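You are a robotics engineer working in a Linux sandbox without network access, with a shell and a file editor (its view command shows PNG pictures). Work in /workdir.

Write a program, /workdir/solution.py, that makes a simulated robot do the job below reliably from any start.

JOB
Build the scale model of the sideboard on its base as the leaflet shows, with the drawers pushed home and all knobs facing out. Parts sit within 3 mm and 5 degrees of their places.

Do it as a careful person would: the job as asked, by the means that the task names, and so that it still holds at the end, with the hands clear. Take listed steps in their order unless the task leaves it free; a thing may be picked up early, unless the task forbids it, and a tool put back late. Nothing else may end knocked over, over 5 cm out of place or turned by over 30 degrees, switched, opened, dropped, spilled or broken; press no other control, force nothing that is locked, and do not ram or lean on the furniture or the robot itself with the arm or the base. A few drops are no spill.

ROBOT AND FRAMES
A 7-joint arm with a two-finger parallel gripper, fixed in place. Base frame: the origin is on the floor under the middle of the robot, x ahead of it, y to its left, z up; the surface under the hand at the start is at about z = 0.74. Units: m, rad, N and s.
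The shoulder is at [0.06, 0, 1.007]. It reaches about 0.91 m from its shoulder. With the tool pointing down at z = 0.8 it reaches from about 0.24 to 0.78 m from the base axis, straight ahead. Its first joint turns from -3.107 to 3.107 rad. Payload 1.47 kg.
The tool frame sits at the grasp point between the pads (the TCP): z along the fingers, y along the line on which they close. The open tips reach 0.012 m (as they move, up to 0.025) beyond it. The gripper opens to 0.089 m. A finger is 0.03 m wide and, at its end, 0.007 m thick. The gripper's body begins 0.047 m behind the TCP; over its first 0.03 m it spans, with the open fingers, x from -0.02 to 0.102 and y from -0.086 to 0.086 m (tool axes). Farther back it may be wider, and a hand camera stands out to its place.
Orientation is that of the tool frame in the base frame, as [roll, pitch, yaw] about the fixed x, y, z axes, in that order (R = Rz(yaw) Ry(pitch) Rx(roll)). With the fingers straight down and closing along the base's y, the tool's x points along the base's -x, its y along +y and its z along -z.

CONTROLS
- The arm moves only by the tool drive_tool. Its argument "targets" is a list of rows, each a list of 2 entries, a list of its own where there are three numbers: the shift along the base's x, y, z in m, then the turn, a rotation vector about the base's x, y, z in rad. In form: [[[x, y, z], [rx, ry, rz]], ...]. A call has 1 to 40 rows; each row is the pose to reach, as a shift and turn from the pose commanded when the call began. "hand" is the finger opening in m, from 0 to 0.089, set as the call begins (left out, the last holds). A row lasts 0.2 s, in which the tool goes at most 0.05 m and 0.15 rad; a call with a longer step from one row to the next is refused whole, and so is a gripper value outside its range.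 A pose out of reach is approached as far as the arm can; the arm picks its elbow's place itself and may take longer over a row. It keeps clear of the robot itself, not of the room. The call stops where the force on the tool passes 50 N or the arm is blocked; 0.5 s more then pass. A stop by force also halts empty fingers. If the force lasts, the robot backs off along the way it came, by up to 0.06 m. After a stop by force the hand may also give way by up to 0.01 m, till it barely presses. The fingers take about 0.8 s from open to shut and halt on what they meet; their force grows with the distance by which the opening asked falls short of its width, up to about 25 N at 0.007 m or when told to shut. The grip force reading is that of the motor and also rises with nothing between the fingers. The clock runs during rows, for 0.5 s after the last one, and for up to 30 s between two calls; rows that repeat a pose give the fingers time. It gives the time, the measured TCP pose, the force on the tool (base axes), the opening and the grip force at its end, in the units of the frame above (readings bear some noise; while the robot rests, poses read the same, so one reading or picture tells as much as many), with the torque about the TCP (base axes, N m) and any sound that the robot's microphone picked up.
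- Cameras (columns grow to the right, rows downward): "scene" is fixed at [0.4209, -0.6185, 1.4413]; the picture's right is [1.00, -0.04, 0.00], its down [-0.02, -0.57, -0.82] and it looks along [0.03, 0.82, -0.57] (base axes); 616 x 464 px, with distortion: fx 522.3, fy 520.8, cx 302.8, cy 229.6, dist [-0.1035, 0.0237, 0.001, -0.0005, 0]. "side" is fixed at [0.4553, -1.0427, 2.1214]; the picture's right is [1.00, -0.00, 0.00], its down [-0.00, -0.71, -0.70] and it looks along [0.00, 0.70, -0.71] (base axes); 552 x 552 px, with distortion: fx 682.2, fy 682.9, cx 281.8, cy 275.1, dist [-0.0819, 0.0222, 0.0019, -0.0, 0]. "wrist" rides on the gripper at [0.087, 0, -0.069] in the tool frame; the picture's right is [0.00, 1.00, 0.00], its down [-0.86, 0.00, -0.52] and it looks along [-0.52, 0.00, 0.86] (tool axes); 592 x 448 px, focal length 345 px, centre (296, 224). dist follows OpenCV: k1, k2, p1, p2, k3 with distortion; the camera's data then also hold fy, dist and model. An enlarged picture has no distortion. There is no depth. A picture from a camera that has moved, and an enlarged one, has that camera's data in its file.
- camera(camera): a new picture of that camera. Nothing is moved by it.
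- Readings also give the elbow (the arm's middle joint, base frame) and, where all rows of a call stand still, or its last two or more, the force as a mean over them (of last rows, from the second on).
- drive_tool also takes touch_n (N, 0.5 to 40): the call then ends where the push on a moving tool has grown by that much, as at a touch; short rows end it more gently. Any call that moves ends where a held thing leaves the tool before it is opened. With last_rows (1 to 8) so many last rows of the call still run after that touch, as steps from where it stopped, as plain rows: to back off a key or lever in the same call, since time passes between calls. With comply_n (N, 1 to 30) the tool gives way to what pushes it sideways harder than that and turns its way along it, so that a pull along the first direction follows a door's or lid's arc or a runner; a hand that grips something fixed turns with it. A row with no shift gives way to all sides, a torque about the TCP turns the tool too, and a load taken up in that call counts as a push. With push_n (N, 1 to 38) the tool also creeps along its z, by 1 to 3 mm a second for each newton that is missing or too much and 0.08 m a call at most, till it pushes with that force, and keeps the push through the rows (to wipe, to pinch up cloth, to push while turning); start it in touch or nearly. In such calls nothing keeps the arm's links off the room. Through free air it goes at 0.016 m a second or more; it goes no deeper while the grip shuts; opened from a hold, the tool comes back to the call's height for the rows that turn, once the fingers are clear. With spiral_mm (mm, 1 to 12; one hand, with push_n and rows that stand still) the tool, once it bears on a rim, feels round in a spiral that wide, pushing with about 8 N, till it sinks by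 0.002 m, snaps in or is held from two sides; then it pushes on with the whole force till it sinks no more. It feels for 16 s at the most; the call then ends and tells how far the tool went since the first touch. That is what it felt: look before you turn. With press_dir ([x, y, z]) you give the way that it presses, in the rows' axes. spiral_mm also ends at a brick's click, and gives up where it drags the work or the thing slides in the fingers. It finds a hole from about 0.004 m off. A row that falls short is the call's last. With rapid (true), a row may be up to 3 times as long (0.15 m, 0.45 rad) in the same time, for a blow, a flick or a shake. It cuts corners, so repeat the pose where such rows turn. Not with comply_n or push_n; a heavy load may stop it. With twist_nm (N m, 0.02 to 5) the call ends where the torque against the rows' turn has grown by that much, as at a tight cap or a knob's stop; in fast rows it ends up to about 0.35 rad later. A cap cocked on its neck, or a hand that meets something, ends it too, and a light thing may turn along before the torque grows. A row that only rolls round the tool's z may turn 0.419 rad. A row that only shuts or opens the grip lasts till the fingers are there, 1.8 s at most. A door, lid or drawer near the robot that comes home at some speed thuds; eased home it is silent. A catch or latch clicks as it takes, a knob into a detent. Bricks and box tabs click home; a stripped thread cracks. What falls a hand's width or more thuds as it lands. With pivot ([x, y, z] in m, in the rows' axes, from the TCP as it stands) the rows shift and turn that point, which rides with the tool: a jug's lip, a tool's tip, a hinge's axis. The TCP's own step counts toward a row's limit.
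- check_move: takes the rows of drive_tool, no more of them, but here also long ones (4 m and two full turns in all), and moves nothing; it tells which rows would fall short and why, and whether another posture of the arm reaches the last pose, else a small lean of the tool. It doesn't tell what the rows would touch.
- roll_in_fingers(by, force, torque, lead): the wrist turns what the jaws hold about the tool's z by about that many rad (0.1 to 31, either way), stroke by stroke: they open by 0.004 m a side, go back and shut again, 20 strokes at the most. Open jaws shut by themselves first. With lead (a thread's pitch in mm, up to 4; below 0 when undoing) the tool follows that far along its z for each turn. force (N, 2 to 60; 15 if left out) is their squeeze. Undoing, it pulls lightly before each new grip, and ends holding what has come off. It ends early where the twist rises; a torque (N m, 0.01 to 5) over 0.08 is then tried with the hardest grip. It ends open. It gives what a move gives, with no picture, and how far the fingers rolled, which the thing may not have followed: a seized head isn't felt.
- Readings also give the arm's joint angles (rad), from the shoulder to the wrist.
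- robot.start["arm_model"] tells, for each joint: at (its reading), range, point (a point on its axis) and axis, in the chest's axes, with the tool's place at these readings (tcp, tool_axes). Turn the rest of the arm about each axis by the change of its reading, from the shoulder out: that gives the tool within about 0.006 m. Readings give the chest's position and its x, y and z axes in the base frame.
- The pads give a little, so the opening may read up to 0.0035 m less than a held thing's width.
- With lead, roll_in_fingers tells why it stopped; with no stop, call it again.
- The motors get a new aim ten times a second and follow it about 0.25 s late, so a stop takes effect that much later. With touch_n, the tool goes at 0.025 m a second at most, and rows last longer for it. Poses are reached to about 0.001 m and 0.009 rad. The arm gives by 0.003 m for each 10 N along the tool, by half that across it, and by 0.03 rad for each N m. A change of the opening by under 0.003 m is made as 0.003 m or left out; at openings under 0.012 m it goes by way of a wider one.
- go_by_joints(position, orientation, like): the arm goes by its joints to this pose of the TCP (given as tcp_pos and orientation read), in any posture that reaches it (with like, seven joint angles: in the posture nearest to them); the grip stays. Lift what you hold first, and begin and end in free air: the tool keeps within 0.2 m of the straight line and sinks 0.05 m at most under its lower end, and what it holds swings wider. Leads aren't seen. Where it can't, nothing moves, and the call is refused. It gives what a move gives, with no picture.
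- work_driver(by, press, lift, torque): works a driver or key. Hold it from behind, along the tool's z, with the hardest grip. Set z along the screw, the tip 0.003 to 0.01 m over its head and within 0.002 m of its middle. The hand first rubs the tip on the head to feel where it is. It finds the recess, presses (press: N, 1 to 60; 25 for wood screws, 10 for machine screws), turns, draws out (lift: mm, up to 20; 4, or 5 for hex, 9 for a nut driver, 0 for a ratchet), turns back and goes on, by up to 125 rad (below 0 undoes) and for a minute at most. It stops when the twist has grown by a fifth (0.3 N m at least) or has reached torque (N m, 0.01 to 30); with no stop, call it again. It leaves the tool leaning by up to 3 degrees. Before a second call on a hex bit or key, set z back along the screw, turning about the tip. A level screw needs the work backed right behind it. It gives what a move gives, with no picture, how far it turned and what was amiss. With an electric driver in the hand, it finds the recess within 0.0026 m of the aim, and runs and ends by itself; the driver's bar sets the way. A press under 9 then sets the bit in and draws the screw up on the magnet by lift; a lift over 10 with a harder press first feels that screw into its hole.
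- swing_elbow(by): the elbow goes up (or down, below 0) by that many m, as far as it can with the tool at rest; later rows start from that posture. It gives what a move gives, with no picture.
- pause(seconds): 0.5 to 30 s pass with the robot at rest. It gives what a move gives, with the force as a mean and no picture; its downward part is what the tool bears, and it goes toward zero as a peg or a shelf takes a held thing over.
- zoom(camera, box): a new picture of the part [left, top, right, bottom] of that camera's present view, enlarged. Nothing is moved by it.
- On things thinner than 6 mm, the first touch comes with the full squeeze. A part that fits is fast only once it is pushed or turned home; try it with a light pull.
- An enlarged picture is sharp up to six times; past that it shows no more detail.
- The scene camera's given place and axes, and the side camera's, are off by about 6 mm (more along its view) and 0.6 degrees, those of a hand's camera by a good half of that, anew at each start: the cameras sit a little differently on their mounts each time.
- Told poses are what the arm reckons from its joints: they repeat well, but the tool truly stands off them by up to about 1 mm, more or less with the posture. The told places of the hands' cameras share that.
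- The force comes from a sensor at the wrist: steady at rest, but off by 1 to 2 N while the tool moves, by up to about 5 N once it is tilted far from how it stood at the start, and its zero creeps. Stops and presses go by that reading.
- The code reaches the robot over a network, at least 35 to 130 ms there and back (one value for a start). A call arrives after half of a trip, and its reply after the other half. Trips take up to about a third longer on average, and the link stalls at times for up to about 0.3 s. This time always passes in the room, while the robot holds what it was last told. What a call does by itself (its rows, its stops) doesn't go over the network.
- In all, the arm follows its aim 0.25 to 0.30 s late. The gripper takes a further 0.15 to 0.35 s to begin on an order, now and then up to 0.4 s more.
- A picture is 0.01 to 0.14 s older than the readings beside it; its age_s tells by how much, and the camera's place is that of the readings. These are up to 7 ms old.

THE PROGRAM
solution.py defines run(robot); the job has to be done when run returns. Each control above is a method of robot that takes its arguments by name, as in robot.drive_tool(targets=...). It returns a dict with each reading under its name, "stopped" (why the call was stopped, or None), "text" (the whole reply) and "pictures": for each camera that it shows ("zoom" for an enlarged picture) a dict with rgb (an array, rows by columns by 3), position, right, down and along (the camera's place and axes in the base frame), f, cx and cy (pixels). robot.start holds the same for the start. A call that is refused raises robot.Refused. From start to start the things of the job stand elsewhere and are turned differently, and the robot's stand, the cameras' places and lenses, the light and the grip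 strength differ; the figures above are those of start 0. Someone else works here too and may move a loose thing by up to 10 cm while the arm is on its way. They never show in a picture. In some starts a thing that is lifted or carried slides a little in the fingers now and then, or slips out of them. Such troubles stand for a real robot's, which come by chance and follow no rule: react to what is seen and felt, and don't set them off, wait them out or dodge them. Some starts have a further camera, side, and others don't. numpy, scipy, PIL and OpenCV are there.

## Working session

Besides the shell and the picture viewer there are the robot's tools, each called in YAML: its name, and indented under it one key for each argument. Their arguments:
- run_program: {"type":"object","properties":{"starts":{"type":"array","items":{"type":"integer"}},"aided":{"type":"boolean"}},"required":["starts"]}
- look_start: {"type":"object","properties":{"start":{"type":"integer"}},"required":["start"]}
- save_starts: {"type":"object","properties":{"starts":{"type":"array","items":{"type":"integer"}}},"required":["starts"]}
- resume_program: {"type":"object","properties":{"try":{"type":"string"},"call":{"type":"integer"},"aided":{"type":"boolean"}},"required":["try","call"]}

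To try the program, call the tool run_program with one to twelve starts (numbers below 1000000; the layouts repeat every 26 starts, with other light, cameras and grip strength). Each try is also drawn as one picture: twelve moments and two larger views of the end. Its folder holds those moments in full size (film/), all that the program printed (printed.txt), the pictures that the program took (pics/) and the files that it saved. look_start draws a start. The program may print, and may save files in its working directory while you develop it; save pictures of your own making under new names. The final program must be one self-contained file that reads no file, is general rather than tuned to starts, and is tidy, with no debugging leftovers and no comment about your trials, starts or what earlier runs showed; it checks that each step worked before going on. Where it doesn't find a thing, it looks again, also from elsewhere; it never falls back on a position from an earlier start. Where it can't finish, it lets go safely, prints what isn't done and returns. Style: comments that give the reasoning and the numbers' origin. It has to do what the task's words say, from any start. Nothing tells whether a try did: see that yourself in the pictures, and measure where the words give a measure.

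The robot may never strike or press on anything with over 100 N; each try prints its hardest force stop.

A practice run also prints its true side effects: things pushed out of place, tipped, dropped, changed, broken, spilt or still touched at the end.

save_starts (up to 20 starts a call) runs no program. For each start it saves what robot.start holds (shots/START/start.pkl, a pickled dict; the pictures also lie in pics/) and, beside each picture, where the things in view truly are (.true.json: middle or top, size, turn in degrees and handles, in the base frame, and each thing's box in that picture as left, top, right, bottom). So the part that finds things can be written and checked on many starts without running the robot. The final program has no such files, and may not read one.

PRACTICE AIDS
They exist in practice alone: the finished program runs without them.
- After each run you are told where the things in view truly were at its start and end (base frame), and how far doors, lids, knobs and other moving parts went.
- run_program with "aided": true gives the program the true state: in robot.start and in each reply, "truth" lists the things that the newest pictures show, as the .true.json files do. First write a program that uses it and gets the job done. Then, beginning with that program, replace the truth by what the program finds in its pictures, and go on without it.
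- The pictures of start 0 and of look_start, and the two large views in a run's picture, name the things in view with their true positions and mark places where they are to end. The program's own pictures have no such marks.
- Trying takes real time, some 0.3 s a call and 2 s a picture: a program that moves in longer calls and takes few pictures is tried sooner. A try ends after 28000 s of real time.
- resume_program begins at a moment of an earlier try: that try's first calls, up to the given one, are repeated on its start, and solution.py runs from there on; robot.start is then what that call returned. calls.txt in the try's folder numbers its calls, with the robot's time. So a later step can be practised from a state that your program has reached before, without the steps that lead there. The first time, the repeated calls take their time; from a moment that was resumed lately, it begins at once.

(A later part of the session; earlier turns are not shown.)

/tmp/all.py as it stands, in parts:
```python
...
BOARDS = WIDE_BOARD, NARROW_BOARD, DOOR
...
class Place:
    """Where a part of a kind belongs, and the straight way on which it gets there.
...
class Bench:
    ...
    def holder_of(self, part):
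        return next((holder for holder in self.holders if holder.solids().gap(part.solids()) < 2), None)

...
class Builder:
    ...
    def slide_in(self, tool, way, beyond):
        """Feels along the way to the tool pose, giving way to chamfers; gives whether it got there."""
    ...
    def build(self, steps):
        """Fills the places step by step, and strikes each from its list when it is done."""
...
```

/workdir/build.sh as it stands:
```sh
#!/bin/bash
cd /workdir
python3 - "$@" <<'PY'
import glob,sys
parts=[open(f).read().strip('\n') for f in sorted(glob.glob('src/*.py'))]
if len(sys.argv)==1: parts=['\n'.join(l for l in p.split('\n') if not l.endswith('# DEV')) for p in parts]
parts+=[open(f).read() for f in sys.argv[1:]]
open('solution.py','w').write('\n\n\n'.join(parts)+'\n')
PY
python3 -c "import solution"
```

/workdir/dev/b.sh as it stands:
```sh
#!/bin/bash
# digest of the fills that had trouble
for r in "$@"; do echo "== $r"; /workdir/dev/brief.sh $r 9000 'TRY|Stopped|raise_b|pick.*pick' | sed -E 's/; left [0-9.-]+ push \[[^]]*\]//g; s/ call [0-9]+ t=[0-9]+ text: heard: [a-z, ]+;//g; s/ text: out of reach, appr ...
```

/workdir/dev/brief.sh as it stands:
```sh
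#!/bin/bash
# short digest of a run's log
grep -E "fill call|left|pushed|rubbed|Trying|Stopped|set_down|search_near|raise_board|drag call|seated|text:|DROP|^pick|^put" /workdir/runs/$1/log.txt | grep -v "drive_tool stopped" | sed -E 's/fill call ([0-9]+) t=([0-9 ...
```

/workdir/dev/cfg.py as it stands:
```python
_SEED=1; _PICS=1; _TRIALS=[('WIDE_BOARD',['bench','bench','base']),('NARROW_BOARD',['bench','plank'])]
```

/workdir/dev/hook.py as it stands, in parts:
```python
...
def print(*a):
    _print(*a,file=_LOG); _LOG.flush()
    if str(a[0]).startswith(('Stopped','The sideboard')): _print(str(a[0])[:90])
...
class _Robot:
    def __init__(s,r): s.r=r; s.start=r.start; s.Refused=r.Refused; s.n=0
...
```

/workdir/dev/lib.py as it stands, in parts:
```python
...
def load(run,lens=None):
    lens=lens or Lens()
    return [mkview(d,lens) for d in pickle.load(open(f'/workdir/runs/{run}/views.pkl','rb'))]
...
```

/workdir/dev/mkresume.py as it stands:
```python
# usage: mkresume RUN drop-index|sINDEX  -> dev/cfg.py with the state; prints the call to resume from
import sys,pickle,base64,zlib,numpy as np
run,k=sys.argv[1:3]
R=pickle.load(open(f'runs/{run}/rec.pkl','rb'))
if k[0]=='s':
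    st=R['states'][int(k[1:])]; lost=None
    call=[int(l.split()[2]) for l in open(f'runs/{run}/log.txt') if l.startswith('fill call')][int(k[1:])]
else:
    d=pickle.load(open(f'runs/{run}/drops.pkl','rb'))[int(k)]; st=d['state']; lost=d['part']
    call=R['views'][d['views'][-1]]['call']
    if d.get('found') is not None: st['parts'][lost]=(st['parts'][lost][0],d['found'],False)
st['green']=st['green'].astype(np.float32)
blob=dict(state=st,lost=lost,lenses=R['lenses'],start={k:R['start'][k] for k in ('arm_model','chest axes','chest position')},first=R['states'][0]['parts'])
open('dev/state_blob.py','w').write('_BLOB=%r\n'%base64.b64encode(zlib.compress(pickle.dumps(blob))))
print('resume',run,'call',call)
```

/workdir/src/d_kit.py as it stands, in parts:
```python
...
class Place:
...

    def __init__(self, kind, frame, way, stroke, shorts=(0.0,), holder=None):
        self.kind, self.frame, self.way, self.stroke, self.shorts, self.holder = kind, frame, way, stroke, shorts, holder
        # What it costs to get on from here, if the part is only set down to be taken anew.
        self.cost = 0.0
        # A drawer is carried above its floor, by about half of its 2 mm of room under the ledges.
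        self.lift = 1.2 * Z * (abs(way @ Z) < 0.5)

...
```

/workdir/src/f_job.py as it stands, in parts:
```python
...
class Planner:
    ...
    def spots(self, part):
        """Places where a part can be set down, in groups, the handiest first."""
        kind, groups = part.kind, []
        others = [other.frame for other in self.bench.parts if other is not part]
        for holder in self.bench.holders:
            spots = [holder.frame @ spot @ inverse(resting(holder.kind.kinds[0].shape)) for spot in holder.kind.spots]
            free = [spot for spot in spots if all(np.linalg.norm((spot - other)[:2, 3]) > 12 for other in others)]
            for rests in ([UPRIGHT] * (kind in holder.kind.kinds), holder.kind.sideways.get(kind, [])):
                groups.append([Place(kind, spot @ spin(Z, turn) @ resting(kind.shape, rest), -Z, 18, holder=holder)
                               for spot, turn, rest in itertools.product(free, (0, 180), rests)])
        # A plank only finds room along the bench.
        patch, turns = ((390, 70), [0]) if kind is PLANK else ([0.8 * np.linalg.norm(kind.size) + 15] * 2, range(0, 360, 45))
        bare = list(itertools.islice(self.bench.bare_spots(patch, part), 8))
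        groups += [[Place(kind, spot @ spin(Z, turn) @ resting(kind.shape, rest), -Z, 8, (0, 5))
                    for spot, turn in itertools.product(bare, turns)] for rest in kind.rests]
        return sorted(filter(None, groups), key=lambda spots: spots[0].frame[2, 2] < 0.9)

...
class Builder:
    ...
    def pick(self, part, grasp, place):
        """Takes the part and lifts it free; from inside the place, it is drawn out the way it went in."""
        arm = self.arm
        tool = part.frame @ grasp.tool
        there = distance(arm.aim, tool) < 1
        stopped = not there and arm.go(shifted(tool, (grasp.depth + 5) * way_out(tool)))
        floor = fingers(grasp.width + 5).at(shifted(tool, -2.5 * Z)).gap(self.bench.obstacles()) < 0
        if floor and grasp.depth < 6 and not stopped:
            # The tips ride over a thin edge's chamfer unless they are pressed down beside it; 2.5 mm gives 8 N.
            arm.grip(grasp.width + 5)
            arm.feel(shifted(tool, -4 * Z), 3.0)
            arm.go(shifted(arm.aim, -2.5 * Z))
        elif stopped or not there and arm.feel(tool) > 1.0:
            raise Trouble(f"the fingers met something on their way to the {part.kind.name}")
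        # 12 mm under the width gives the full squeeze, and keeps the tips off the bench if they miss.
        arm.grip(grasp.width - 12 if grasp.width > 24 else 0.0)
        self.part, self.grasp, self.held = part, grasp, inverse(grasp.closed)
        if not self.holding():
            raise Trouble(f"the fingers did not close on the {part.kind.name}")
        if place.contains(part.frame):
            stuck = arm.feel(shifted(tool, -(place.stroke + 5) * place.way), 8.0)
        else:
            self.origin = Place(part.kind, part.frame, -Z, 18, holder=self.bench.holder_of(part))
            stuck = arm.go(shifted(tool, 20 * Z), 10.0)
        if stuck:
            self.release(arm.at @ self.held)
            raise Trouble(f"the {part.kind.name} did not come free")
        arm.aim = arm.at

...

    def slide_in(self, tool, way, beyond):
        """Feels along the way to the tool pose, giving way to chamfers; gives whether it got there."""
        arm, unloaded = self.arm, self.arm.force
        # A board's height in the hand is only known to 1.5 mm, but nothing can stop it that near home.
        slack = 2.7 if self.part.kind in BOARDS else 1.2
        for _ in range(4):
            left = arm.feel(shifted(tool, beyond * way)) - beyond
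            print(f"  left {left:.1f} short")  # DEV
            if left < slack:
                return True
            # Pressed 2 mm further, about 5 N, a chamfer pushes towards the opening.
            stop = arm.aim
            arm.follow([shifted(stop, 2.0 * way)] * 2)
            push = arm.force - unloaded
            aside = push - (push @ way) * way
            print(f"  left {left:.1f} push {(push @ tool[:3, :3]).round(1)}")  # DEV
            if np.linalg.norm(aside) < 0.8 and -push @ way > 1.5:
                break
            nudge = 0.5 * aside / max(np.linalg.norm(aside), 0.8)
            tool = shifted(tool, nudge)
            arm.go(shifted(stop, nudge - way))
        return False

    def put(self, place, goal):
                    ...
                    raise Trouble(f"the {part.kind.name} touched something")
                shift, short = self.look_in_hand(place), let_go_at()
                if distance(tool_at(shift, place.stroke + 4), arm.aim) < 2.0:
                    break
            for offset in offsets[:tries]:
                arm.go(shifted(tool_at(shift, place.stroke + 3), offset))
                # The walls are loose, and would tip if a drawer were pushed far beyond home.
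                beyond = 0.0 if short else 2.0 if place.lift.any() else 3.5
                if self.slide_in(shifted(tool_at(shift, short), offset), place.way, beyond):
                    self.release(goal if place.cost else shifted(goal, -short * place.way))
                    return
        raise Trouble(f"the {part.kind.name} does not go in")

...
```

```bash
cd /workdir; dev/brief.sh 033_start82 1500; grep -E "come_over|look_in_hand" runs/033_start82/log.txt | cut -c1-140
```

```text
;[4] top plank:;drag@9 top plank by [-21. -21. 0.] turn 0;pick@21 tilt 180 cost 3.50 w 42 d 9;put; left 19.0 short; left 19.0 push [-5.2 0.1 -3.2]; left 1.0 short;pick@45 tilt 90 cost 1.50 w 42 d 9;put; left 10.6 short; left 10.6 push [ 1.5 -1.2 -4.4]; left 10.9 short; left 10.9 push [ 1.3 -0.8 -4.5]; left 10.5 short; left 10.5 push [ 1.3 -0.4 -4.6]; left 10.7 short; left 10.7 push [ 1.6 -1.3 -4.7]; left 10.6 short; left 10.6 push [ 1.3 -1.2 -4.9]; left 10.7 short; left 10.7 push [ 1.4 -0.4 -5. ]; left 10.6 short; left 10.6 push [ 0.7 0.1 -5.1]; left 10.6 short; left 10.6 push [ 2.6 -0.1 -4. ]; left 10.5 short; left 10.5 push [ 0.9 0.3 -5. ]; left 10.2 short; left 10.2 push [ 0.6 0.4 -0.4]; left -0.7 short;pick@97 tilt 0 cost 1.00 w 42 d 6;put; left 0.0 short; pushed 0.3 True;seat 1.1 0.85/220 proud 1.6;seat 0.5 0.86/404 proud 0.1;seat 0.7 0.86/629 proud -0.0;
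    #0 come_over locate PLANK pics [3, 4] score 0.82 shown 91 d=(0.3 0.0 0.1 | 0.0 0.2 -0.0)
    #1 come_over locate PLANK pics [5, 6] score 0.89 shown 112 d=(0.2 -4.1 0.1 | -0.0 0.1 -4.7)
    #2 come_over locate PLANK pics [7, 8] score 0.91 shown 112 d=(0.0 0.3 -0.1 | 0.0 -0.0 -0.0)
    #7 look_in_hand refine PLANK pics [9, 10, 11] score 0.86 shown 145 d=(-1.0 0.0 -0.5 | -0.1 -0.3 0.0)
    #8 look_in_hand locate PLANK pics [9, 10, 11] score 0.91 shown 145 d=(-1.0 0.1 -0.5 | -0.1 -0.7 -0.1)
    #15 look_in_hand refine PLANK pics [12, 13, 14] score 0.90 shown 147 d=(0.0 -0.0 -0.2 | -0.1 0.4 0.2)
    #16 look_in_hand locate PLANK pics [12, 13, 14] score 0.90 shown 147 d=(0.0 -0.0 -0.2 | -0.1 0.4 0.2)
    #19 come_over locate PLANK pics [15] score 1.00 shown 18 d=(0.0 0.4 -1.2 | -1.2 0.0 -0.1)
    #23 look_in_hand refine PLANK pics [16, 17, 18] score 0.98 shown 156 d=(0.5 -0.2 -1.7 | 0.4 -0.2 -0.1)
    #24 look_in_hand locate PLANK pics [16, 17, 18] score 0.98 shown 156 d=(0.5 -0.2 -1.8 | 0.4 -0.2 -0.1)
    #30 look_in_hand refine PLANK pics [19, 20, 21] score 0.29 shown 154 d=(0.0 0.3 -0.2 | 0.1 -0.1 0.2)
    #31 look_in_hand locate PLANK pics [19, 20, 21] score 0.94 shown 154 d=(0.1 -0.2 -0.2 | 0.2 -3.4 0.2)
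    #34 come_over locate PLANK pics [22, 23] score 1.00 shown 88 d=(-0.8 -0.9 -0.3 | 0.0 -0.0 -0.2)
    #38 look_in_hand refine PLANK pics [24, 25, 26] score 0.76 shown 184 d=(-0.7 -0.2 -1.1 | -0.1 -0.1 -0.1)
    #39 look_in_hand locate PLANK pics [24, 25, 26] score 0.81 shown 183 d=(-1.1 0.1 -1.5 | -0.2 -0.3 -0.2)
    #45 look_in_hand refine PLANK pics [27, 28, 29] score 0.84 shown 182 d=(0.2 -0.0 -0.3 | -0.1 -0.0 -0.0)
    #46 look_in_hand locate PLANK pics [27, 28, 29] score 0.84 shown 182 d=(0.2 -0.0 -0.3 | -0.1 -0.0 -0.0)
```

View /workdir/runs/033_start82/film.png

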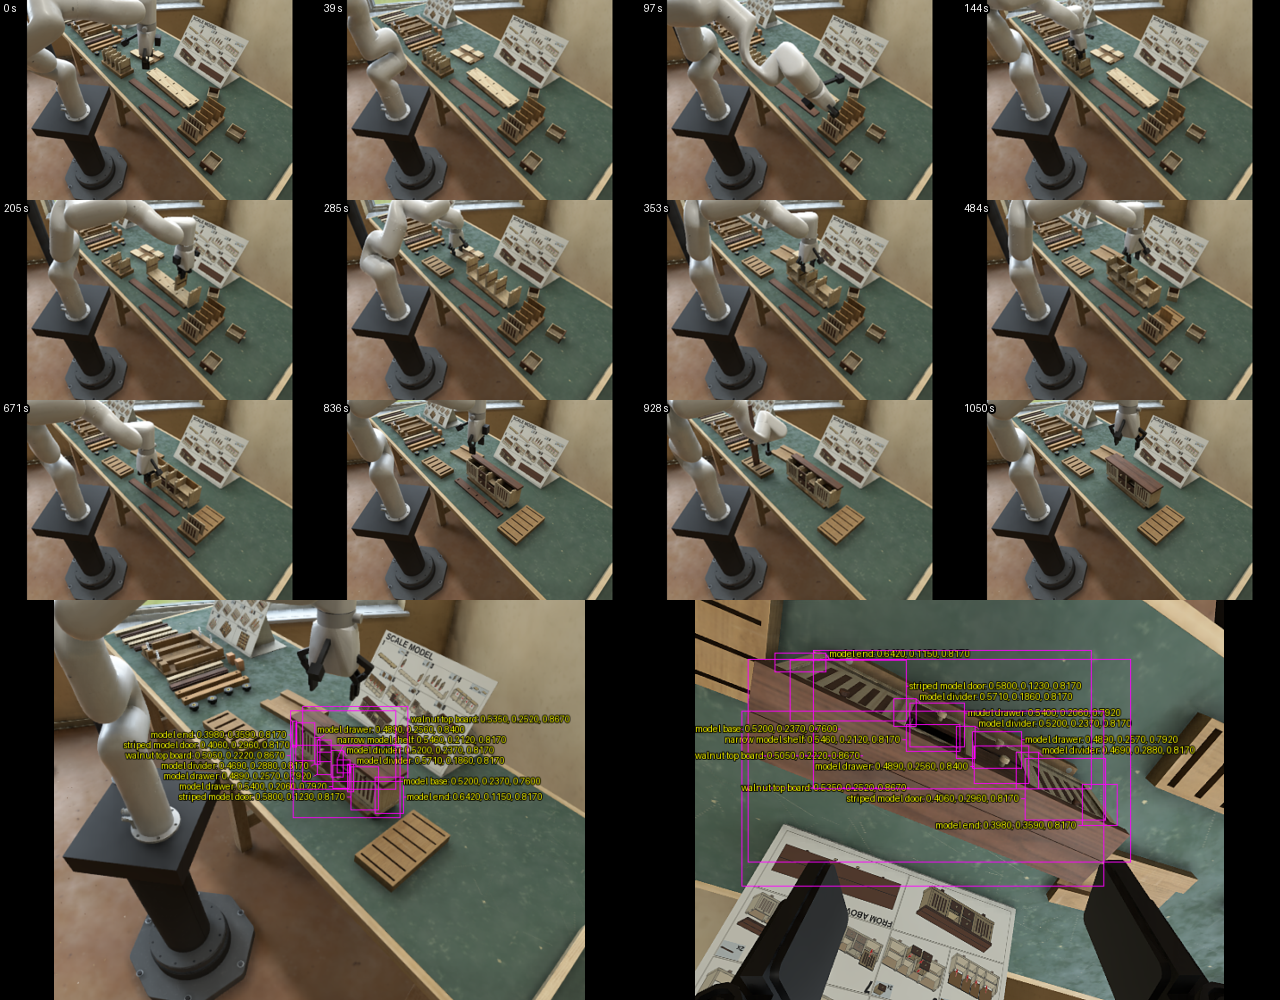

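```bash
cd /workdir; cat > /tmp/e.py <<'E'
from dev.ed import *
sub(D,'''    def __init__(self, kind, frame, way, stroke, shorts=(0.0,), holder=None):
        self.kind, self.frame, self.way, self.stroke, self.shorts, self.holder = kind, frame, way, stroke, shorts, holder
''','''    def __init__(self, kind, frame, way, stroke, shorts=(0.0,), holder=None, bare=False):
        self.kind, self.frame, self.way, self.stroke, self.shorts, self.holder = kind, frame, way, stroke, shorts, holder
        # How far short of it a touch may come. On the bare bench any touch will do; a board's height
        # in the hand is only known to 1.5 mm, but nothing can stop it that near home.
        self.slack = np.inf if bare else 2.7 if kind in BOARDS else 1.2
''')
sub(F,'-Z, 8, (0, 5))','-Z, 8, (0, 5), bare=True)')
sub(F,'''            self.origin = Place(part.kind, part.frame, -Z, 18, holder=self.bench.holder_of(part))
''','''            holder = self.bench.holder_of(part)
            self.origin = Place(part.kind, part.frame, -Z, 18, holder=holder, bare=not holder)
''')
sub(F,'''    def slide_in(self, tool, way, beyond):
        """Feels along the way to the tool pose, giving way to chamfers; gives whether it got there."""
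        arm, unloaded = self.arm, self.arm.force
        # A board's height in the hand is only known to 1.5 mm, but nothing can stop it that near home.
        slack = 2.7 if self.part.kind in BOARDS else 1.2
''','''    def slide_in(self, tool, place, beyond):
        """Feels along the place's way to the tool pose, giving way to chamfers; gives whether it got there."""
        arm, way, unloaded = self.arm, place.way, self.arm.force
''')
sub(F,'if left < slack:','if left < place.slack:')
sub(F,'offset), place.way, beyond)','offset), place, beyond)')
E
PYTHONPATH=. python3 /tmp/e.py; ./build.sh dev/hook.py
```

```text
(no output)
```

run_program:
  starts: [78,84,85,86,87,88,89,90]

```text
start 78: the program ran to its end; ended at 901 s after 599 calls; force stops 0; side effects: none; picture: runs/034_start78/film.png
truly, at the start (base frame, m): model end middle [-0.001, 0.512, 0.8], turned -50.0 degrees; model divider middle [-0.03, 0.547, 0.8], turned -50.0 degrees; model divider middle [0.029, 0.476, 0.8], turned -50.0 degrees; model divider middle [0.089, 0.406, 0.8], turned -50.0 degrees; model end middle [0.059, 0.441, 0.8], turned 130.0 degrees; wide model shelf middle [0.105, 0.662, 0.761], turned -65.0 degrees; wide model backboard middle [0.622, 0.127, 0.793], turned -47.0 degrees; narrow model shelf middle [0.151, 0.563, 0.761], turned -65.0 degrees; narrow model backboard middle [0.566, 0.076, 0.793], turned -47.0 degrees; narrow model shelf middle [0.238, 0.603, 0.761], turned -65.0 degrees; narrow model backboard middle [0.594, 0.101, 0.793], turned -47.0 degrees; wide model shelf middle [0.192, 0.702, 0.761], turned -65.0 degrees; wide model backboard middle [0.65, 0.153, 0.793], turned -47.0 degrees; model drawer middle [0.705, -0.038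, 0.76], turned -101.0 degrees; model drawer middle [0.824, 0.173, 0.76], turned 14.0 degrees; model drawer middle [0.609, 0.307, 0.76], turned 51.0 degrees
truly, at the end (base frame, m): model end middle [0.292, 0.465, 0.817], turned -45.0 degrees; model divider middle [0.363, 0.395, 0.817], turned -45.0 degrees; model divider middle [0.414, 0.344, 0.817], turned -45.0 degrees; model divider middle [0.465, 0.293, 0.817], turned -45.0 degrees; model end middle [0.535, 0.222, 0.817], turned 135.0 degrees; wide model shelf middle [0.327, 0.431, 0.817], turned -45.0 degrees; wide model backboard middle [0.525, 0.281, 0.817], turned 135.0 degrees; narrow model shelf middle [0.389, 0.369, 0.817], turned -45.0 degrees; narrow model backboard middle [0.464, 0.343, 0.817], turned 135.0 degrees; narrow model shelf middle [0.44, 0.318, 0.817], turned -45.0 degrees; narrow model backboard middle [0.413, 0.394, 0.817], turned 135.0 degrees; wide model shelf middle [0.501, 0.257, 0.817], turned -45.0 degrees; wide model backboard middle [0.351, 0.455, 0.817], turned 135.0 degrees; model drawer middle [0.434, 0.312, 0.792], turned -45.0 degrees; model drawer middle [0.382, 0.364, 0.84], turned -45.0 degrees; model drawer middle [0.383, 0.363, 0.792], turned -45.0 degrees
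The sideboard is built.
end t=901 cpu=108

start 84: the program ran to its end; ended at 849 s after 556 calls; force stops 0; side effects: none; picture: runs/034_start84/film.png
truly, at the start (base frame, m): model end middle [0.023, 0.517, 0.8], turned -38.0 degrees; model divider middle [-0.013, 0.545, 0.8], turned -38.0 degrees; model divider middle [0.059, 0.488, 0.8], turned -38.0 degrees; model divider middle [0.131, 0.431, 0.8], turned -38.0 degrees; model end middle [0.096, 0.46, 0.8], turned 142.0 degrees; wide model shelf middle [0.145, 0.632, 0.761], turned -50.0 degrees; wide model backboard middle [0.619, 0.16, 0.793], turned -49.0 degrees; narrow model shelf middle [0.216, 0.548, 0.761], turned -50.0 degrees; narrow model backboard middle [0.562, 0.109, 0.793], turned -49.0 degrees; narrow model shelf middle [0.289, 0.61, 0.761], turned -50.0 degrees; narrow model backboard middle [0.59, 0.134, 0.793], turned -49.0 degrees; wide model shelf middle [0.219, 0.694, 0.761], turned -50.0 degrees; wide model backboard middle [0.647, 0.185, 0.793], turned -49.0 degrees; model drawer middle [0.904, 0.144, 0.76], turned -4.0 degrees; model drawer middle [0.501, -0.045, 0.76], turned 61.0 degrees; model drawer middle [0.601, 0.334, 0.76], turned -132.0 degrees
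truly, at the end (base frame, m): model end middle [0.292, 0.465, 0.817], turned -45.0 degrees; model divider middle [0.465, 0.292, 0.817], turned -45.0 degrees; model divider middle [0.414, 0.343, 0.817], turned -45.0 degrees; model divider middle [0.363, 0.394, 0.817], turned -45.0 degrees; model end middle [0.535, 0.221, 0.817], turned 135.0 degrees; wide model shelf middle [0.327, 0.43, 0.817], turned -45.0 degrees; wide model backboard middle [0.525, 0.281, 0.817], turned 135.0 degrees; narrow model shelf middle [0.388, 0.369, 0.817], turned -45.0 degrees; narrow model backboard middle [0.464, 0.343, 0.817], turned 135.0 degrees; narrow model shelf middle [0.44, 0.318, 0.817], turned -45.0 degrees; narrow model backboard middle [0.413, 0.394, 0.817], turned 135.0 degrees; wide model shelf middle [0.501, 0.256, 0.817], turned -45.0 degrees; wide model backboard middle [0.352, 0.455, 0.817], turned 135.0 degrees; model drawer middle [0.383, 0.363, 0.84], turned -45.0 degrees; model drawer middle [0.434, 0.312, 0.792], turned -45.0 degrees; model drawer middle [0.383, 0.363, 0.792], turned -45.0 degrees
The sideboard is built.
end t=849 cpu=109

start 85: the program ran to its end; ended at 990 s after 629 calls; force stops 0; side effects: none; picture: runs/034_start85/film.png
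truly, at the start (base frame, m): model end middle [0.121, 0.438, 0.8], turned -50.0 degrees; model divider middle [0.092, 0.473, 0.8], turned -50.0 degrees; model divider middle [0.151, 0.402, 0.8], turned -50.0 degrees; model divider middle [0.21, 0.332, 0.8], turned -50.0 degrees; model end middle [0.181, 0.367, 0.8], turned 130.0 degrees; wide model shelf middle [0.268, 0.524, 0.761], turned -22.0 degrees; wide model backboard middle [0.712, 0.015, 0.793], turned -41.0 degrees; narrow model shelf middle [0.369, 0.484, 0.761], turned -22.0 degrees; narrow model backboard middle [0.663, -0.042, 0.793], turned -41.0 degrees; narrow model shelf middle [0.405, 0.572, 0.761], turned -22.0 degrees; narrow model backboard middle [0.687, -0.013, 0.793], turned -41.0 degrees; wide model shelf middle [0.304, 0.613, 0.761], turned -22.0 degrees; wide model backboard middle [0.737, 0.044, 0.793], turned -41.0 degrees; model drawer middle [0.744, -0.22, 0.76], turned -116.0 degrees; model drawer middle [0.824, -0.09, 0.76], turned -50.0 degrees; model drawer middle [0.879, 0.041, 0.76], turned 85.0 degrees
truly, at the end (base frame, m): model end middle [0.399, 0.359, 0.817], turned -45.0 degrees; model divider middle [0.469, 0.288, 0.817], turned -45.0 degrees; model divider middle [0.52, 0.237, 0.817], turned -45.0 degrees; model divider middle [0.571, 0.186, 0.817], turned -45.0 degrees; model end middle [0.641, 0.115, 0.817], turned 135.0 degrees; wide model shelf middle [0.434, 0.324, 0.817], turned -45.0 degrees; wide model backboard middle [0.458, 0.349, 0.817], turned -45.0 degrees; narrow model shelf middle [0.495, 0.263, 0.817], turned -45.0 degrees; narrow model backboard middle [0.52, 0.287, 0.817], turned -45.0 degrees; narrow model shelf middle [0.546, 0.212,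 0.817], turned -45.0 degrees; narrow model backboard middle [0.57, 0.236, 0.817], turned -46.0 degrees; wide model shelf middle [0.607, 0.15, 0.817], turned -45.0 degrees; wide model backboard middle [0.632, 0.174, 0.817], turned -45.0 degrees; model drawer middle [0.489, 0.257, 0.792], turned -45.0 degrees; model drawer middle [0.54, 0.205, 0.792], turned -45.0 degrees; model drawer middle [0.489, 0.256, 0.84], turned -45.0 degrees
The sideboard is built.
end t=990 cpu=176

start 86: the program ran to its end; ended at 971 s after 521 calls; force stops 0; side effects: none; picture: runs/034_start86/film.png
truly, at the start (base frame, m): model end middle [0.089, 0.427, 0.8], turned -39.0 degrees; model divider middle [0.054, 0.455, 0.8], turned -39.0 degrees; model divider middle [0.126, 0.398, 0.8], turned -39.0 degrees; model divider middle [0.197, 0.34, 0.8], turned -39.0 degrees; model end middle [0.162, 0.369, 0.8], turned 141.0 degrees; wide model shelf middle [0.218, 0.552, 0.761], turned -17.0 degrees; wide model backboard middle [0.711, 0.104, 0.793], turned -50.0 degrees; narrow model shelf middle [0.322, 0.52, 0.761], turned -17.0 degrees; narrow model backboard middle [0.653, 0.055, 0.793], turned -50.0 degrees; narrow model shelf middle [0.349, 0.612, 0.761], turned -17.0 degrees; narrow model backboard middle [0.682, 0.079, 0.793], turned -50.0 degrees; wide model shelf middle [0.245, 0.644, 0.761], turned -17.0 degrees; wide model backboard middle [0.74, 0.129, 0.793], turned -50.0 degrees; model drawer middle [0.838, -0.148, 0.76], turned -49.0 degrees; model drawer middle [0.654, -0.128, 0.76], turned -53.0 degrees; model drawer middle [0.919, 0.13, 0.76], turned -98.0 degrees
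truly, at the end (base frame, m): model end middle [0.363, 0.394, 0.817], turned -45.0 degrees; model divider middle [0.536, 0.222, 0.817], turned -45.0 degrees; model divider middle [0.485, 0.273, 0.817], turned -45.0 degrees; model divider middle [0.434, 0.323, 0.817], turned -45.0 degrees; model end middle [0.606, 0.151, 0.817], turned 135.0 degrees; wide model shelf middle [0.398, 0.36, 0.817], turned -45.0 degrees; wide model backboard middle [0.596, 0.21, 0.817], turned 135.0 degrees; narrow model shelf middle [0.459, 0.298, 0.817], turned -45.0 degrees; narrow model backboard middle [0.535, 0.272, 0.817], turned 135.0 degrees; narrow model shelf middle [0.51, 0.247, 0.817], turned -45.0 degrees; narrow model backboard middle [0.484, 0.323, 0.817], turned 135.0 degrees; wide model shelf middle [0.572, 0.186, 0.817], turned -45.0 degrees; wide model backboard middle [0.422, 0.385, 0.817], turned 135.0 degrees; model drawer middle [0.505, 0.241, 0.792], turned -45.0 degrees; model drawer middle [0.454, 0.292, 0.792], turned -46.0 degrees; model drawer middle [0.925, 0.131, 0.76], turned -99.0 degrees
Stopped: no drawer can be taken so that it goes in its place. Not in place: drawer, door, 
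end t=971 cpu=413

start 87: the program ran to its end; ended at 878 s after 571 calls; force stops 0; side effects: none; picture: runs/034_start87/film.png
truly, at the start (base frame, m): model end middle [0.036, 0.49, 0.8], turned -39.0 degrees; model divider middle [0.001, 0.519, 0.8], turned -39.0 degrees; model divider middle [0.072, 0.461, 0.8], turned -39.0 degrees; model divider middle [0.143, 0.402, 0.8], turned -39.0 degrees; model end middle [0.108, 0.431, 0.8], turned 141.0 degrees; wide model shelf middle [0.097, 0.589, 0.761], turned -43.0 degrees; wide model backboard middle [0.608, 0.067, 0.793], turned -71.0 degrees; narrow model shelf middle [0.177, 0.514, 0.761], turned -43.0 degrees; narrow model backboard middle [0.536, 0.043, 0.793], turned -71.0 degrees; narrow model shelf middle [0.243, 0.584, 0.761], turned -43.0 degrees; narrow model backboard middle [0.572, 0.055, 0.793], turned -71.0 degrees; wide model shelf middle [0.163, 0.659, 0.761], turned -43.0 degrees; wide model backboard middle [0.644, 0.079, 0.793], turned -71.0 degrees; model drawer middle [0.706, -0.098, 0.76], turned -48.0 degrees; model drawer middle [0.724, 0.215, 0.76], turned 132.0 degrees; model drawer middle [0.842, 0.064, 0.76], turned -154.0 degrees
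truly, at the end (base frame, m): model end middle [0.292, 0.465, 0.817], turned -45.0 degrees; model divider middle [0.465, 0.292, 0.817], turned -45.0 degrees; model divider middle [0.414, 0.343, 0.817], turned -45.0 degrees; model divider middle [0.363, 0.394, 0.817], turned -45.0 degrees; model end middle [0.536, 0.222, 0.817], turned 135.0 degrees; wide model shelf middle [0.327, 0.43, 0.817], turned -45.0 degrees; wide model backboard middle [0.526, 0.281, 0.817], turned 135.0 degrees; narrow model shelf middle [0.388, 0.369, 0.817], turned -46.0 degrees; narrow model backboard middle [0.464, 0.343, 0.817], turned 135.0 degrees; narrow model shelf middle [0.439, 0.318, 0.817], turned -45.0 degrees; narrow model backboard middle [0.413, 0.394, 0.817], turned 135.0 degrees; wide model shelf middle [0.501, 0.257, 0.817], turned -45.0 degrees; wide model backboard middle [0.352, 0.455, 0.817], turned 135.0 degrees; model drawer middle [0.383, 0.363, 0.792], turned -45.0 degrees; model drawer middle [0.433, 0.312, 0.792], turned -45.0 degrees; model drawer middle [0.383, 0.363, 0.84], turned -45.0 degrees
The sideboard is built.
end t=878 cpu=111

start 88: the program ran to its end; ended at 1062 s after 683 calls; force stops 0; side effects: none; picture: runs/034_start88/film.png
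truly, at the start (base frame, m): model end middle [0.043, 0.585, 0.8], turned -61.0 degrees; model divider middle [0.021, 0.625, 0.8], turned -61.0 degrees; model divider middle [0.065, 0.545, 0.8], turned -61.0 degrees; model divider middle [0.11, 0.464, 0.8], turned -61.0 degrees; model end middle [0.088, 0.504, 0.8], turned 119.0 degrees; wide model shelf middle [0.118, 0.705, 0.761], turned -41.0 degrees; wide model backboard middle [0.613, 0.155, 0.793], turned -56.0 degrees; narrow model shelf middle [0.2, 0.633, 0.761], turned -41.0 degrees; narrow model backboard middle [0.55, 0.112, 0.793], turned -56.0 degrees; narrow model shelf middle [0.263, 0.705, 0.761], turned -41.0 degrees; narrow model backboard middle [0.582, 0.133, 0.793], turned -56.0 degrees; wide model shelf middle [0.181, 0.777, 0.761], turned -41.0 degrees; wide model backboard middle [0.644, 0.176, 0.793], turned -56.0 degrees; model drawer middle [0.698, -0.002, 0.76], turned 132.0 degrees; model drawer middle [0.79, 0.084, 0.76], turned 44.0 degrees; model drawer middle [0.801, 0.342, 0.76], turned -92.0 degrees
truly, at the end (base frame, m): model end middle [0.292, 0.536, 0.817], turned -45.0 degrees; model divider middle [0.363, 0.465, 0.817], turned -45.0 degrees; model divider middle [0.414, 0.414, 0.817], turned -45.0 degrees; model divider middle [0.465, 0.363, 0.817], turned -45.0 degrees; model end middle [0.536, 0.293, 0.817], turned 135.0 degrees; wide model shelf middle [0.327, 0.501, 0.817], turned -45.0 degrees; wide model backboard middle [0.526, 0.352, 0.817], turned 135.0 degrees; narrow model shelf middle [0.389, 0.44, 0.817], turned -45.0 degrees; narrow model backboard middle [0.464, 0.413, 0.817], turned 135.0 degrees; narrow model shelf middle [0.44, 0.389, 0.817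], turned -45.0 degrees; narrow model backboard middle [0.413, 0.465, 0.817], turned 135.0 degrees; wide model shelf middle [0.501, 0.327, 0.817], turned -45.0 degrees; wide model backboard middle [0.351, 0.526, 0.817], turned 135.0 degrees; model drawer middle [0.383, 0.434, 0.792], turned -45.0 degrees; model drawer middle [0.433, 0.383, 0.792], turned -45.0 degrees; model drawer middle [0.383, 0.434, 0.84], turned -45.0 degrees
The sideboard is built.
end t=1062 cpu=147

start 89: the program ran to its end; ended at 968 s after 607 calls; force stops 0; side effects: none; picture: runs/034_start89/film.png
truly, at the start (base frame, m): model end middle [0.351, 0.313, 0.8], turned -96.0 degrees; model divider middle [0.356, 0.359, 0.8], turned -96.0 degrees; model divider middle [0.346, 0.267, 0.8], turned -96.0 degrees; model divider middle [0.337, 0.176, 0.8], turned -96.0 degrees; model end middle [0.342, 0.221, 0.8], turned 84.0 degrees; wide model shelf middle [0.492, 0.306, 0.761], turned -84.0 degrees; wide model backboard middle [0.446, -0.392, 0.793], turned -100.0 degrees; narrow model shelf middle [0.503, 0.197, 0.761], turned -84.0 degrees; narrow model backboard middle [0.371, -0.379, 0.793], turned -100.0 degrees; narrow model shelf middle [0.599, 0.207, 0.761], turned -84.0 degrees; narrow model backboard middle [0.409, -0.385, 0.793], turned -100.0 degrees; wide model shelf middle [0.588, 0.315, 0.761], turned -84.0 degrees; wide model backboard middle [0.483, -0.399, 0.793], turned -100.0 degrees; model drawer middle [0.586, -0.625, 0.76], turned -90.0 degrees; model drawer middle [0.411, -0.53, 0.76], turned 103.0 degrees; model drawer middle [0.645, -0.507, 0.76], turned -78.0 degrees
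truly, at the end (base frame, m): model end middle [0.485, 0.072, 0.817], turned -90.0 degrees; model divider middle [0.486, -0.027, 0.817], turned -90.0 degrees; model divider middle [0.486, -0.099, 0.817], turned -90.0 degrees; model divider middle [0.486, -0.172, 0.817], turned -90.0 degrees; model end middle [0.486, -0.272, 0.817], turned 90.0 degrees; wide model shelf middle [0.486, 0.023, 0.817], turned -90.0 degrees; wide model backboard middle [0.52, -0.222, 0.817], turned 90.0 degrees; narrow model shelf middle [0.486, -0.064, 0.817], turned -90.0 degrees; narrow model backboard middle [0.521, -0.135, 0.817], turned 90.0 degrees; narrow model shelf middle [0.486, -0.135, 0.817], turned -90.0 degrees; narrow model backboard middle [0.521, -0.063, 0.817], turned 90.0 degrees; wide model shelf middle [0.486, -0.223, 0.817], turned -90.0 degrees; wide model backboard middle [0.521, 0.024, 0.817], turned 90.0 degrees; model drawer middle [0.477, -0.135, 0.792], turned -90.0 degrees; model drawer middle [0.477, -0.064, 0.792], turned -91.0 degrees; model drawer middle [0.477, -0.063, 0.84], turned -90.0 degrees
The sideboard is built.
end t=968 cpu=119

start 90: the program ran to its end; ended at 1088 s after 472 calls; force stops 0; side effects: model divider on the floor; picture: runs/034_start90/film.png
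truly, at the start (base frame, m): model end middle [0.122, 0.581, 0.8], turned -50.0 degrees; model divider middle [0.093, 0.616, 0.8], turned -50.0 degrees; model divider middle [0.152, 0.545, 0.8], turned -50.0 degrees; model divider middle [0.211, 0.475, 0.8], turned -50.0 degrees; model end middle [0.182, 0.51, 0.8], turned 130.0 degrees; wide model shelf middle [0.231, 0.617, 0.761], turned -45.0 degrees; wide model backboard middle [0.738, 0.161, 0.793], turned -33.0 degrees; narrow model shelf middle [0.308, 0.54, 0.761], turned -45.0 degrees; narrow model backboard middle [0.696, 0.098, 0.793], turned -33.0 degrees; narrow model shelf middle [0.376, 0.607, 0.761], turned -45.0 degrees; narrow model backboard middle [0.717, 0.13, 0.793], turned -33.0 degrees; wide model shelf middle [0.299, 0.684, 0.761], turned -45.0 degrees; wide model backboard middle [0.759, 0.193, 0.793], turned -33.0 degrees; model drawer middle [0.749, -0.089, 0.76], turned -56.0 degrees; model drawer middle [0.849, 0.022, 0.76], turned -153.0 degrees; model drawer middle [0.911, 0.199, 0.76], turned 22.0 degrees
truly, at the end (base frame, m): model end middle [0.398, 0.5, 0.817], turned -45.0 degrees; model divider middle [-0.058, 0.478, 0.04], turned -148.0 degrees; model divider middle [0.52, 0.378, 0.817], turned -45.0 degrees; model divider middle [0.571, 0.327, 0.817], turned -45.0 degrees; model end middle [0.641, 0.257, 0.817], turned 135.0 degrees; wide model shelf middle [0.231, 0.617, 0.761], turned -45.0 degrees; wide model backboard middle [0.738, 0.161, 0.793], turned -33.0 degrees; narrow model shelf middle [0.308, 0.54, 0.761], turned -45.0 degrees; narrow model backboard middle [0.696, 0.098, 0.793], turned -33.0 degrees; narrow model shelf middle [0.376, 0.607, 0.761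], turned -45.0 degrees; narrow model backboard middle [0.717, 0.13, 0.793], turned -33.0 degrees; wide model shelf middle [0.299, 0.684, 0.761], turned -45.0 degrees; wide model backboard middle [0.759, 0.193, 0.793], turned -33.0 degrees; model drawer middle [0.749, -0.089, 0.76], turned -56.0 degrees; model drawer middle [0.849, 0.022, 0.76], turned -153.0 degrees; model drawer middle [0.911, 0.199, 0.76], turned 22.0 degrees
Stopped: the divider is lost. Not in place: divider, wide shelf, wide shelf, narrow shelf,
end t=1088 cpu=493
```

```bash
cd /workdir; W=700 dev/b.sh 034_start78 034_start84 034_start85 034_start86 034_start87 034_start88 034_start89 034_start90; grep -n -B12 -A8 "left the tool" runs/034_start90/log.txt | cut -c1-230; for r in runs/034_*; do tail -40 $r/log.txt | grep -E "^pick.*plank|pushed|rubbed|Trying" | sed 's/pick call.*tilt//' | tr '\n' ';' | cut -c1-200; echo; done
```

```text
== 034_start78
== 034_start84
== 034_start85
[346] drawer:;pick@348 tilt 0 c0.00 w 5 d 12;TRY: the fingers did not close on the drawer.; found@160 784 -276 760;pick@372 tilt 0 c1.40 w 58 d 25 left 0.1 short;pick@392 tilt 0 c0.00 w 5 d 12 left 0.0 short; pushed -2.0 True;seat 0.2 0.93/28;seat 0.3 0.91/103;seat 0.2 0.94/191
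[425] drawer:;pick@428 tilt 0 c0.90 w 5 d 12 left 0.1 short;pick@446 tilt 0 c0.00 w 5 d 12 left 0.0 short; pushed -2.0 True;seat 0.2 1.00/18;seat 0.2 0.97/78
[475] drawer:;pick@477 tilt 0 c2.00 w 58 d 25 left -0.4 short;pick@497 tilt 0 c0.00 w 5 d 12 left -2.0 short;seat 0.1 0.92/162
== 034_start86
[386] drawer:;pick@389 tilt 0 c0.90 w 5 d 12 left -0.5 short;pick@409 tilt 0 c0.00 w 5 d 12 left 0.0 short; pushed -2.0 True;seat 0.5 0.91/48
[433] drawer:;pick@437 tilt 0 c3.25 w 3 d 15;put;TRY: the part slipped out of the fingers.; found@187 930 131 760;TRY: no drawer ...; found@197 930 130 760;TRY: no drawer ...; found@204 930 130 760
[492] drawer:;TRY: no drawer ...; found@211 930 130 760;TRY: no drawer ...; found@218 930 131 760;Stopped: no drawer ...
== 034_start87
== 034_start88
[190] wide shelf:;pick@194 tilt 1 c4.90 w 56 d 11;put;TRY: the wide shelf does not sit in the hand as it should.;set_down@203 ;put;put; found@99 182 776 761;pick@237 tilt 1 c1.50 w 56 d 10 left 0.1 short;seat 0.2 0.98/77;seat 0.2 0.98/148;seat 0.2 0.98/293
[473] drawer:;pick@475 tilt 0 c0.90 w 58 d 25 left 0.6 short;pick@493 tilt 0 c0.00 w 5 d 12 left 0.0 short; pushed -0.1 True;seat 0.6 0.91/37;seat 0.2 0.89/121
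[521] drawer:;pick@523 tilt 0 c3.00 w 5 d 12;put;TRY: the drawer has slid too far in the fingers.;set_down@533  left -0.1 short;pick@549 tilt 0 c0.00 w 5 d 12 left -2.0 short;seat 0.4 0.90/179
== 034_start89
[397] drawer:;pick@399 tilt 0 c1.50 w 5 d 12 left -0.3 short;pick@418 tilt 0 c0.00 w 5 d 12 left 0.0 short; pushed -2.0 True;seat 0.5 0.99/37;seat 0.5 0.98/156
[448] drawer:;pick@450 tilt 0 c1.90 w 3 d 15 left -0.5 short;pick@469 tilt 0 c0.00 w 5 d 12 left -2.0 short;seat 0.2 0.95/163
== 034_start90
[145] divider:;pick@147 tilt 0 c0.00 w 10 d 22;put;TRY: the divider has left the fingers.; found@70 False; found@93 False; found@116 False; found@139 False
[311] divider:;TRY: the divider is not where it was.; found@150 False; found@173 False; found@196 False; found@219 False;Stopped: the divider is lost.
 0 cost 1.00 w 42 d 6 tool [ 42. 362. 769.  92.  -0.   0.];  pushed 0.5 True;

 0 cost 1.00 w 42 d 6 tool [ 43. 366. 768. -92.   0.  -0.];  pushed -0.1 True;

 0 cost 1.00 w 42 d 6 tool [ 25. 372. 768. -71.   0.   0.];  pushed 0.6 True;

Trying again: the part slipped out of the fingers.;Trying again: no drawer can be taken so that it goes in its place.;Trying again: no drawer can be taken so that it goes in its place.;Trying again: n

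 0 cost 1.00 w 42 d 6 tool [ 43. 367. 769.  91.  -0.   0.];  pushed 0.1 True;

 0 cost 1.00 w 42 d 6 tool [ 53. 348. 769. -95.   0.  -0.];  pushed -0.1 True;

 0 cost 1.00 w 42 d 6 tool [-19. 310. 769. -68.   0.   0.];  pushed 0.7 True;

Trying again: the divider is not where it was.;
```

View /workdir/runs/034_start90/film.png

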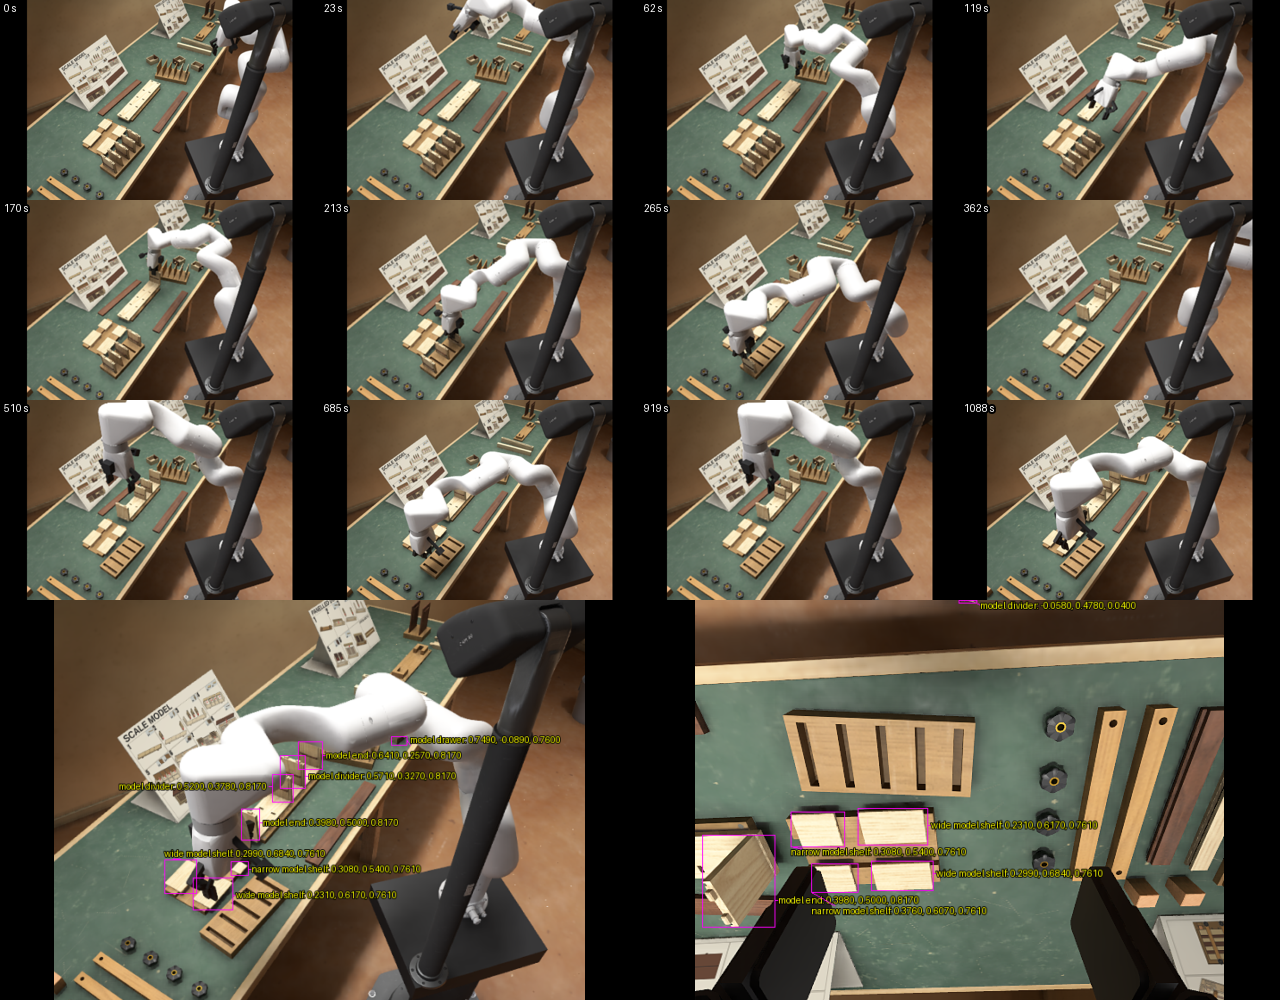

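```bash
cd /workdir; grep -A14 "^fill call 145" runs/034_start90/log.txt | cut -c1-200; dev/py dev/calls.py 034_start90 146 157 | cut -c1-220; cat dev/calls.py; dev/py - <<'E'
import pickle,numpy as np
R=pickle.load(open('runs/034_start90/rec.pkl','rb'))
for n,name,k,rep in R['calls']:
    if n in (152,153) and name=='drive_tool': print(n,np.round(np.array([t[0] for t in k['targets']])*1000).astype(int).tolist(),np.round(np.array([t[1][2] for t in k['targets']]),2).tolist(),rep['text'][:400])
E
```

```text
fill call 145 t=260 cpu=63: ===== divider lens (2.5 -1.9 3.0 | 0.2 0.0 -0.0)
    #105 come_over locate DIVIDER pics [69] score 0.96 shown 149 d=(-0.3 0.2 -0.1 | 0.1 0.0 -0.0)
pick call 147 t=265 cpu=63: divider at (91.8 615.7 800.0 | 0.1 0.1 129.9) tilt 0 cost 0.00 w 10 d 22 tool [ 87. 617. 848. -47.   0.   0.]
put call 151 t=272 cpu=63: (-72.0 -0.0 45.0 | -0.0 -0.0 180.0) w=6.1 q=[ 1.7  0.6 -0.3  1.5  0.2  1.1  0.7]
Trying again: the divider has left the fingers.
find_again call 154 t=280 cpu=63: divider at (91.8 615.7 800.0 | 0.1 0.1 129.9) spot [468. 429. 847.]
unfold call 154 t=280 cpu=63: q=[ 1.4  0.5 -0.7  1.5  0.4  1.2 -0.2]
      call 157 t=291 text: heard: thud, thud
    #106 recognise refine DIVIDER pics [77, 78, 79] score 0.21 shown 153 d=(-0.0 0.3 0.1 | -0.2 -0.1 -0.2)
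  recognised [(0.21, 154, [92.0, 615.0, 800.0]), (0.42, 329, [699.0, 148.0, 780.0]), (0.35, 222, [699.0, 149.0, 777.0]), (0.39, 319, [700.0, 149.0, 778.0])]
  search_near pics [70, 71, 72, 73, 74, 75, 76, 77, 78, 79] False (91.8 615.7 800.0 | 0.1 0.1 129.9) cpu=106
unfold call 196 t=366 cpu=106: q=[-0.4 -0.1 -0.7  1.6 -0.1  1.1  0.1]
    #107 recognise refine DIVIDER pics [90, 91, 92] score 0.23 shown 764 d=(1.1 0.8 -0.5 | -0.3 0.4 -0.0)
  recognised [(0.23, 764, [91.0, 616.0, 800.0]), (0.35, 734, [602.0, 284.0, 776.0]), (0.32, 700, [604.0, 284.0, 780.0]), (0.31, 762, [390.0, 201.0, 784.0])]
unfold call 205 t=398 cpu=121: q=[ 0.8  0.4  0.8  1.6 -0.3  1.3  2.5]
146 drive_tool {'hand': 0.022} 17 [-427.5  238.   -18.2] -> [ 92.8 616.3 904.7] F [-0.5  0.1 -0.3] w 22.1 g 0.0 
148 drive_tool {} 2 [  0.1  -0.3 -30.1] -> [ 93.5 616.3 873.8] F [-0.1  0.2 -0.3] w 22.1 g 0.0 
149 drive_tool {'touch_n': 5.0} 15 [ -0.   0. -27.] -> [ 93.1 616.3 847.1] F [-0.7  0.7 -0.6] w 22.1 g 0.1 
150 drive_tool {'hand': 0.0} 1 [0. 0. 0.] -> [ 93.1 616.3 847. ] F [-0.7  0.7 -0.6] w 9.9 g 21.0 
151 drive_tool {} 3 [ 0.  0. 20.] -> [ 92.9 616.7 869.5] F [-0.4 -0.1  2.4] w 6.1 g 20.9 
152 drive_tool {} 24 [ 375.9 -187.3   27.2] -> [469.  428.8 894.6] F [-0.3  0.2 -1. ] w 6.1 g 20.2 
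154 drive_tool {} 4 [-0.  0. 40.] -> [469.1 428.7 934.6] F [-0.6  0.6 -0.9] w 6.1 g 20.5 
155 drive_tool {} 7 [-16.3 -17.2 240. ] -> [ 453.   411.9 1174.2] F [ 0.   0.3 -0.7] w 6.1 g 20.7 
156 go_by_joints {'position': [0.41800092477633743, 0.37695105450094785, 1.2], 'like': [0.810745227896108, 0.31593537446673364, 0.0, 0.9472417918175439, -1.5063184569822267e-05, 1.8784090357775622, -0.0001117609246201771
157 drive_tool {'hand': 0.089} 27 [  52.3  -16.5 -195.6] -> [ 470.2  360.4 1004.3] F [-0.3  0.4 -0.5] w 88.7 g 0.1 
import pickle,sys,numpy as np
R=pickle.load(open(f'/workdir/runs/{sys.argv[1]}/rec.pkl','rb'))
a,b=int(sys.argv[2]),int(sys.argv[3])
for n,name,k,rep in R['calls']:
    if a<=n<=b and name not in ('zoom','camera'):
        t=k.get('targets')
        print(n,name,{x:y for x,y in k.items() if x!='targets'},len(t) if t else '',np.round(1000*np.array(t[-1][0]),1) if t else '','->',np.round(1000*np.array(rep['tcp_pos']),1),'F',np.round(rep['contact_force'],1),'w %.1f g %.1f'%(1000*rep['gripper_width'],rep['grip_force']),(rep.get('stopped') or '')[:50])
152 [[0, 0, 27], [0, 0, 27], [-2, -36, 27], [-4, -72, 27], [-6, -109, 27], [-7, -145, 27], [-9, -181, 27], [-11, -217, 27], [-11, -217, 27], [29, -221, 27], [69, -229, 27], [107, -241, 27], [144, -257, 27], [180, -277, 27], [213, -300, 27], [244, -327, 27], [244, -327, 27], [270, -299, 27], [297, -271, 27], [323, -243, 27], [349, -215, 27], [376, -187, 27], [376, -187, 27], [376, -187, 27]] [-0.0, -0.0, -0.0, 0.0, -0.0, -0.0, 0.0, -0.0, -0.0, 0.01, 0.03, 0.04, 0.05, 0.07, 0.08, 0.09, 0.09, 0.09, 0.09, 0.09, 0.09, 0.09, 0.09, 0.09] time_s: 278.1
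tcp_pos: [0.469, 0.4288, 0.8946]
orientation: [-3.14, 0.0, 0.789]
contact_force: [-0.3, 0.2, -1.0]
mean force: [0.03, 0.76, -0.71]
moment: [-0.04, -0.04, 0.01]
gripper_width: 0.0061
grip_force: 20.2
joint angles: [1.333, 0.569, -0.663, 1.602, 0.382, 1.101, -0.216]
elbow: [0.137, 0.1802, 1.2309]
joints allow a turn about the tool's z of: [3.665, -3.142]
chest position: [-0.0002, 0.0, 
```

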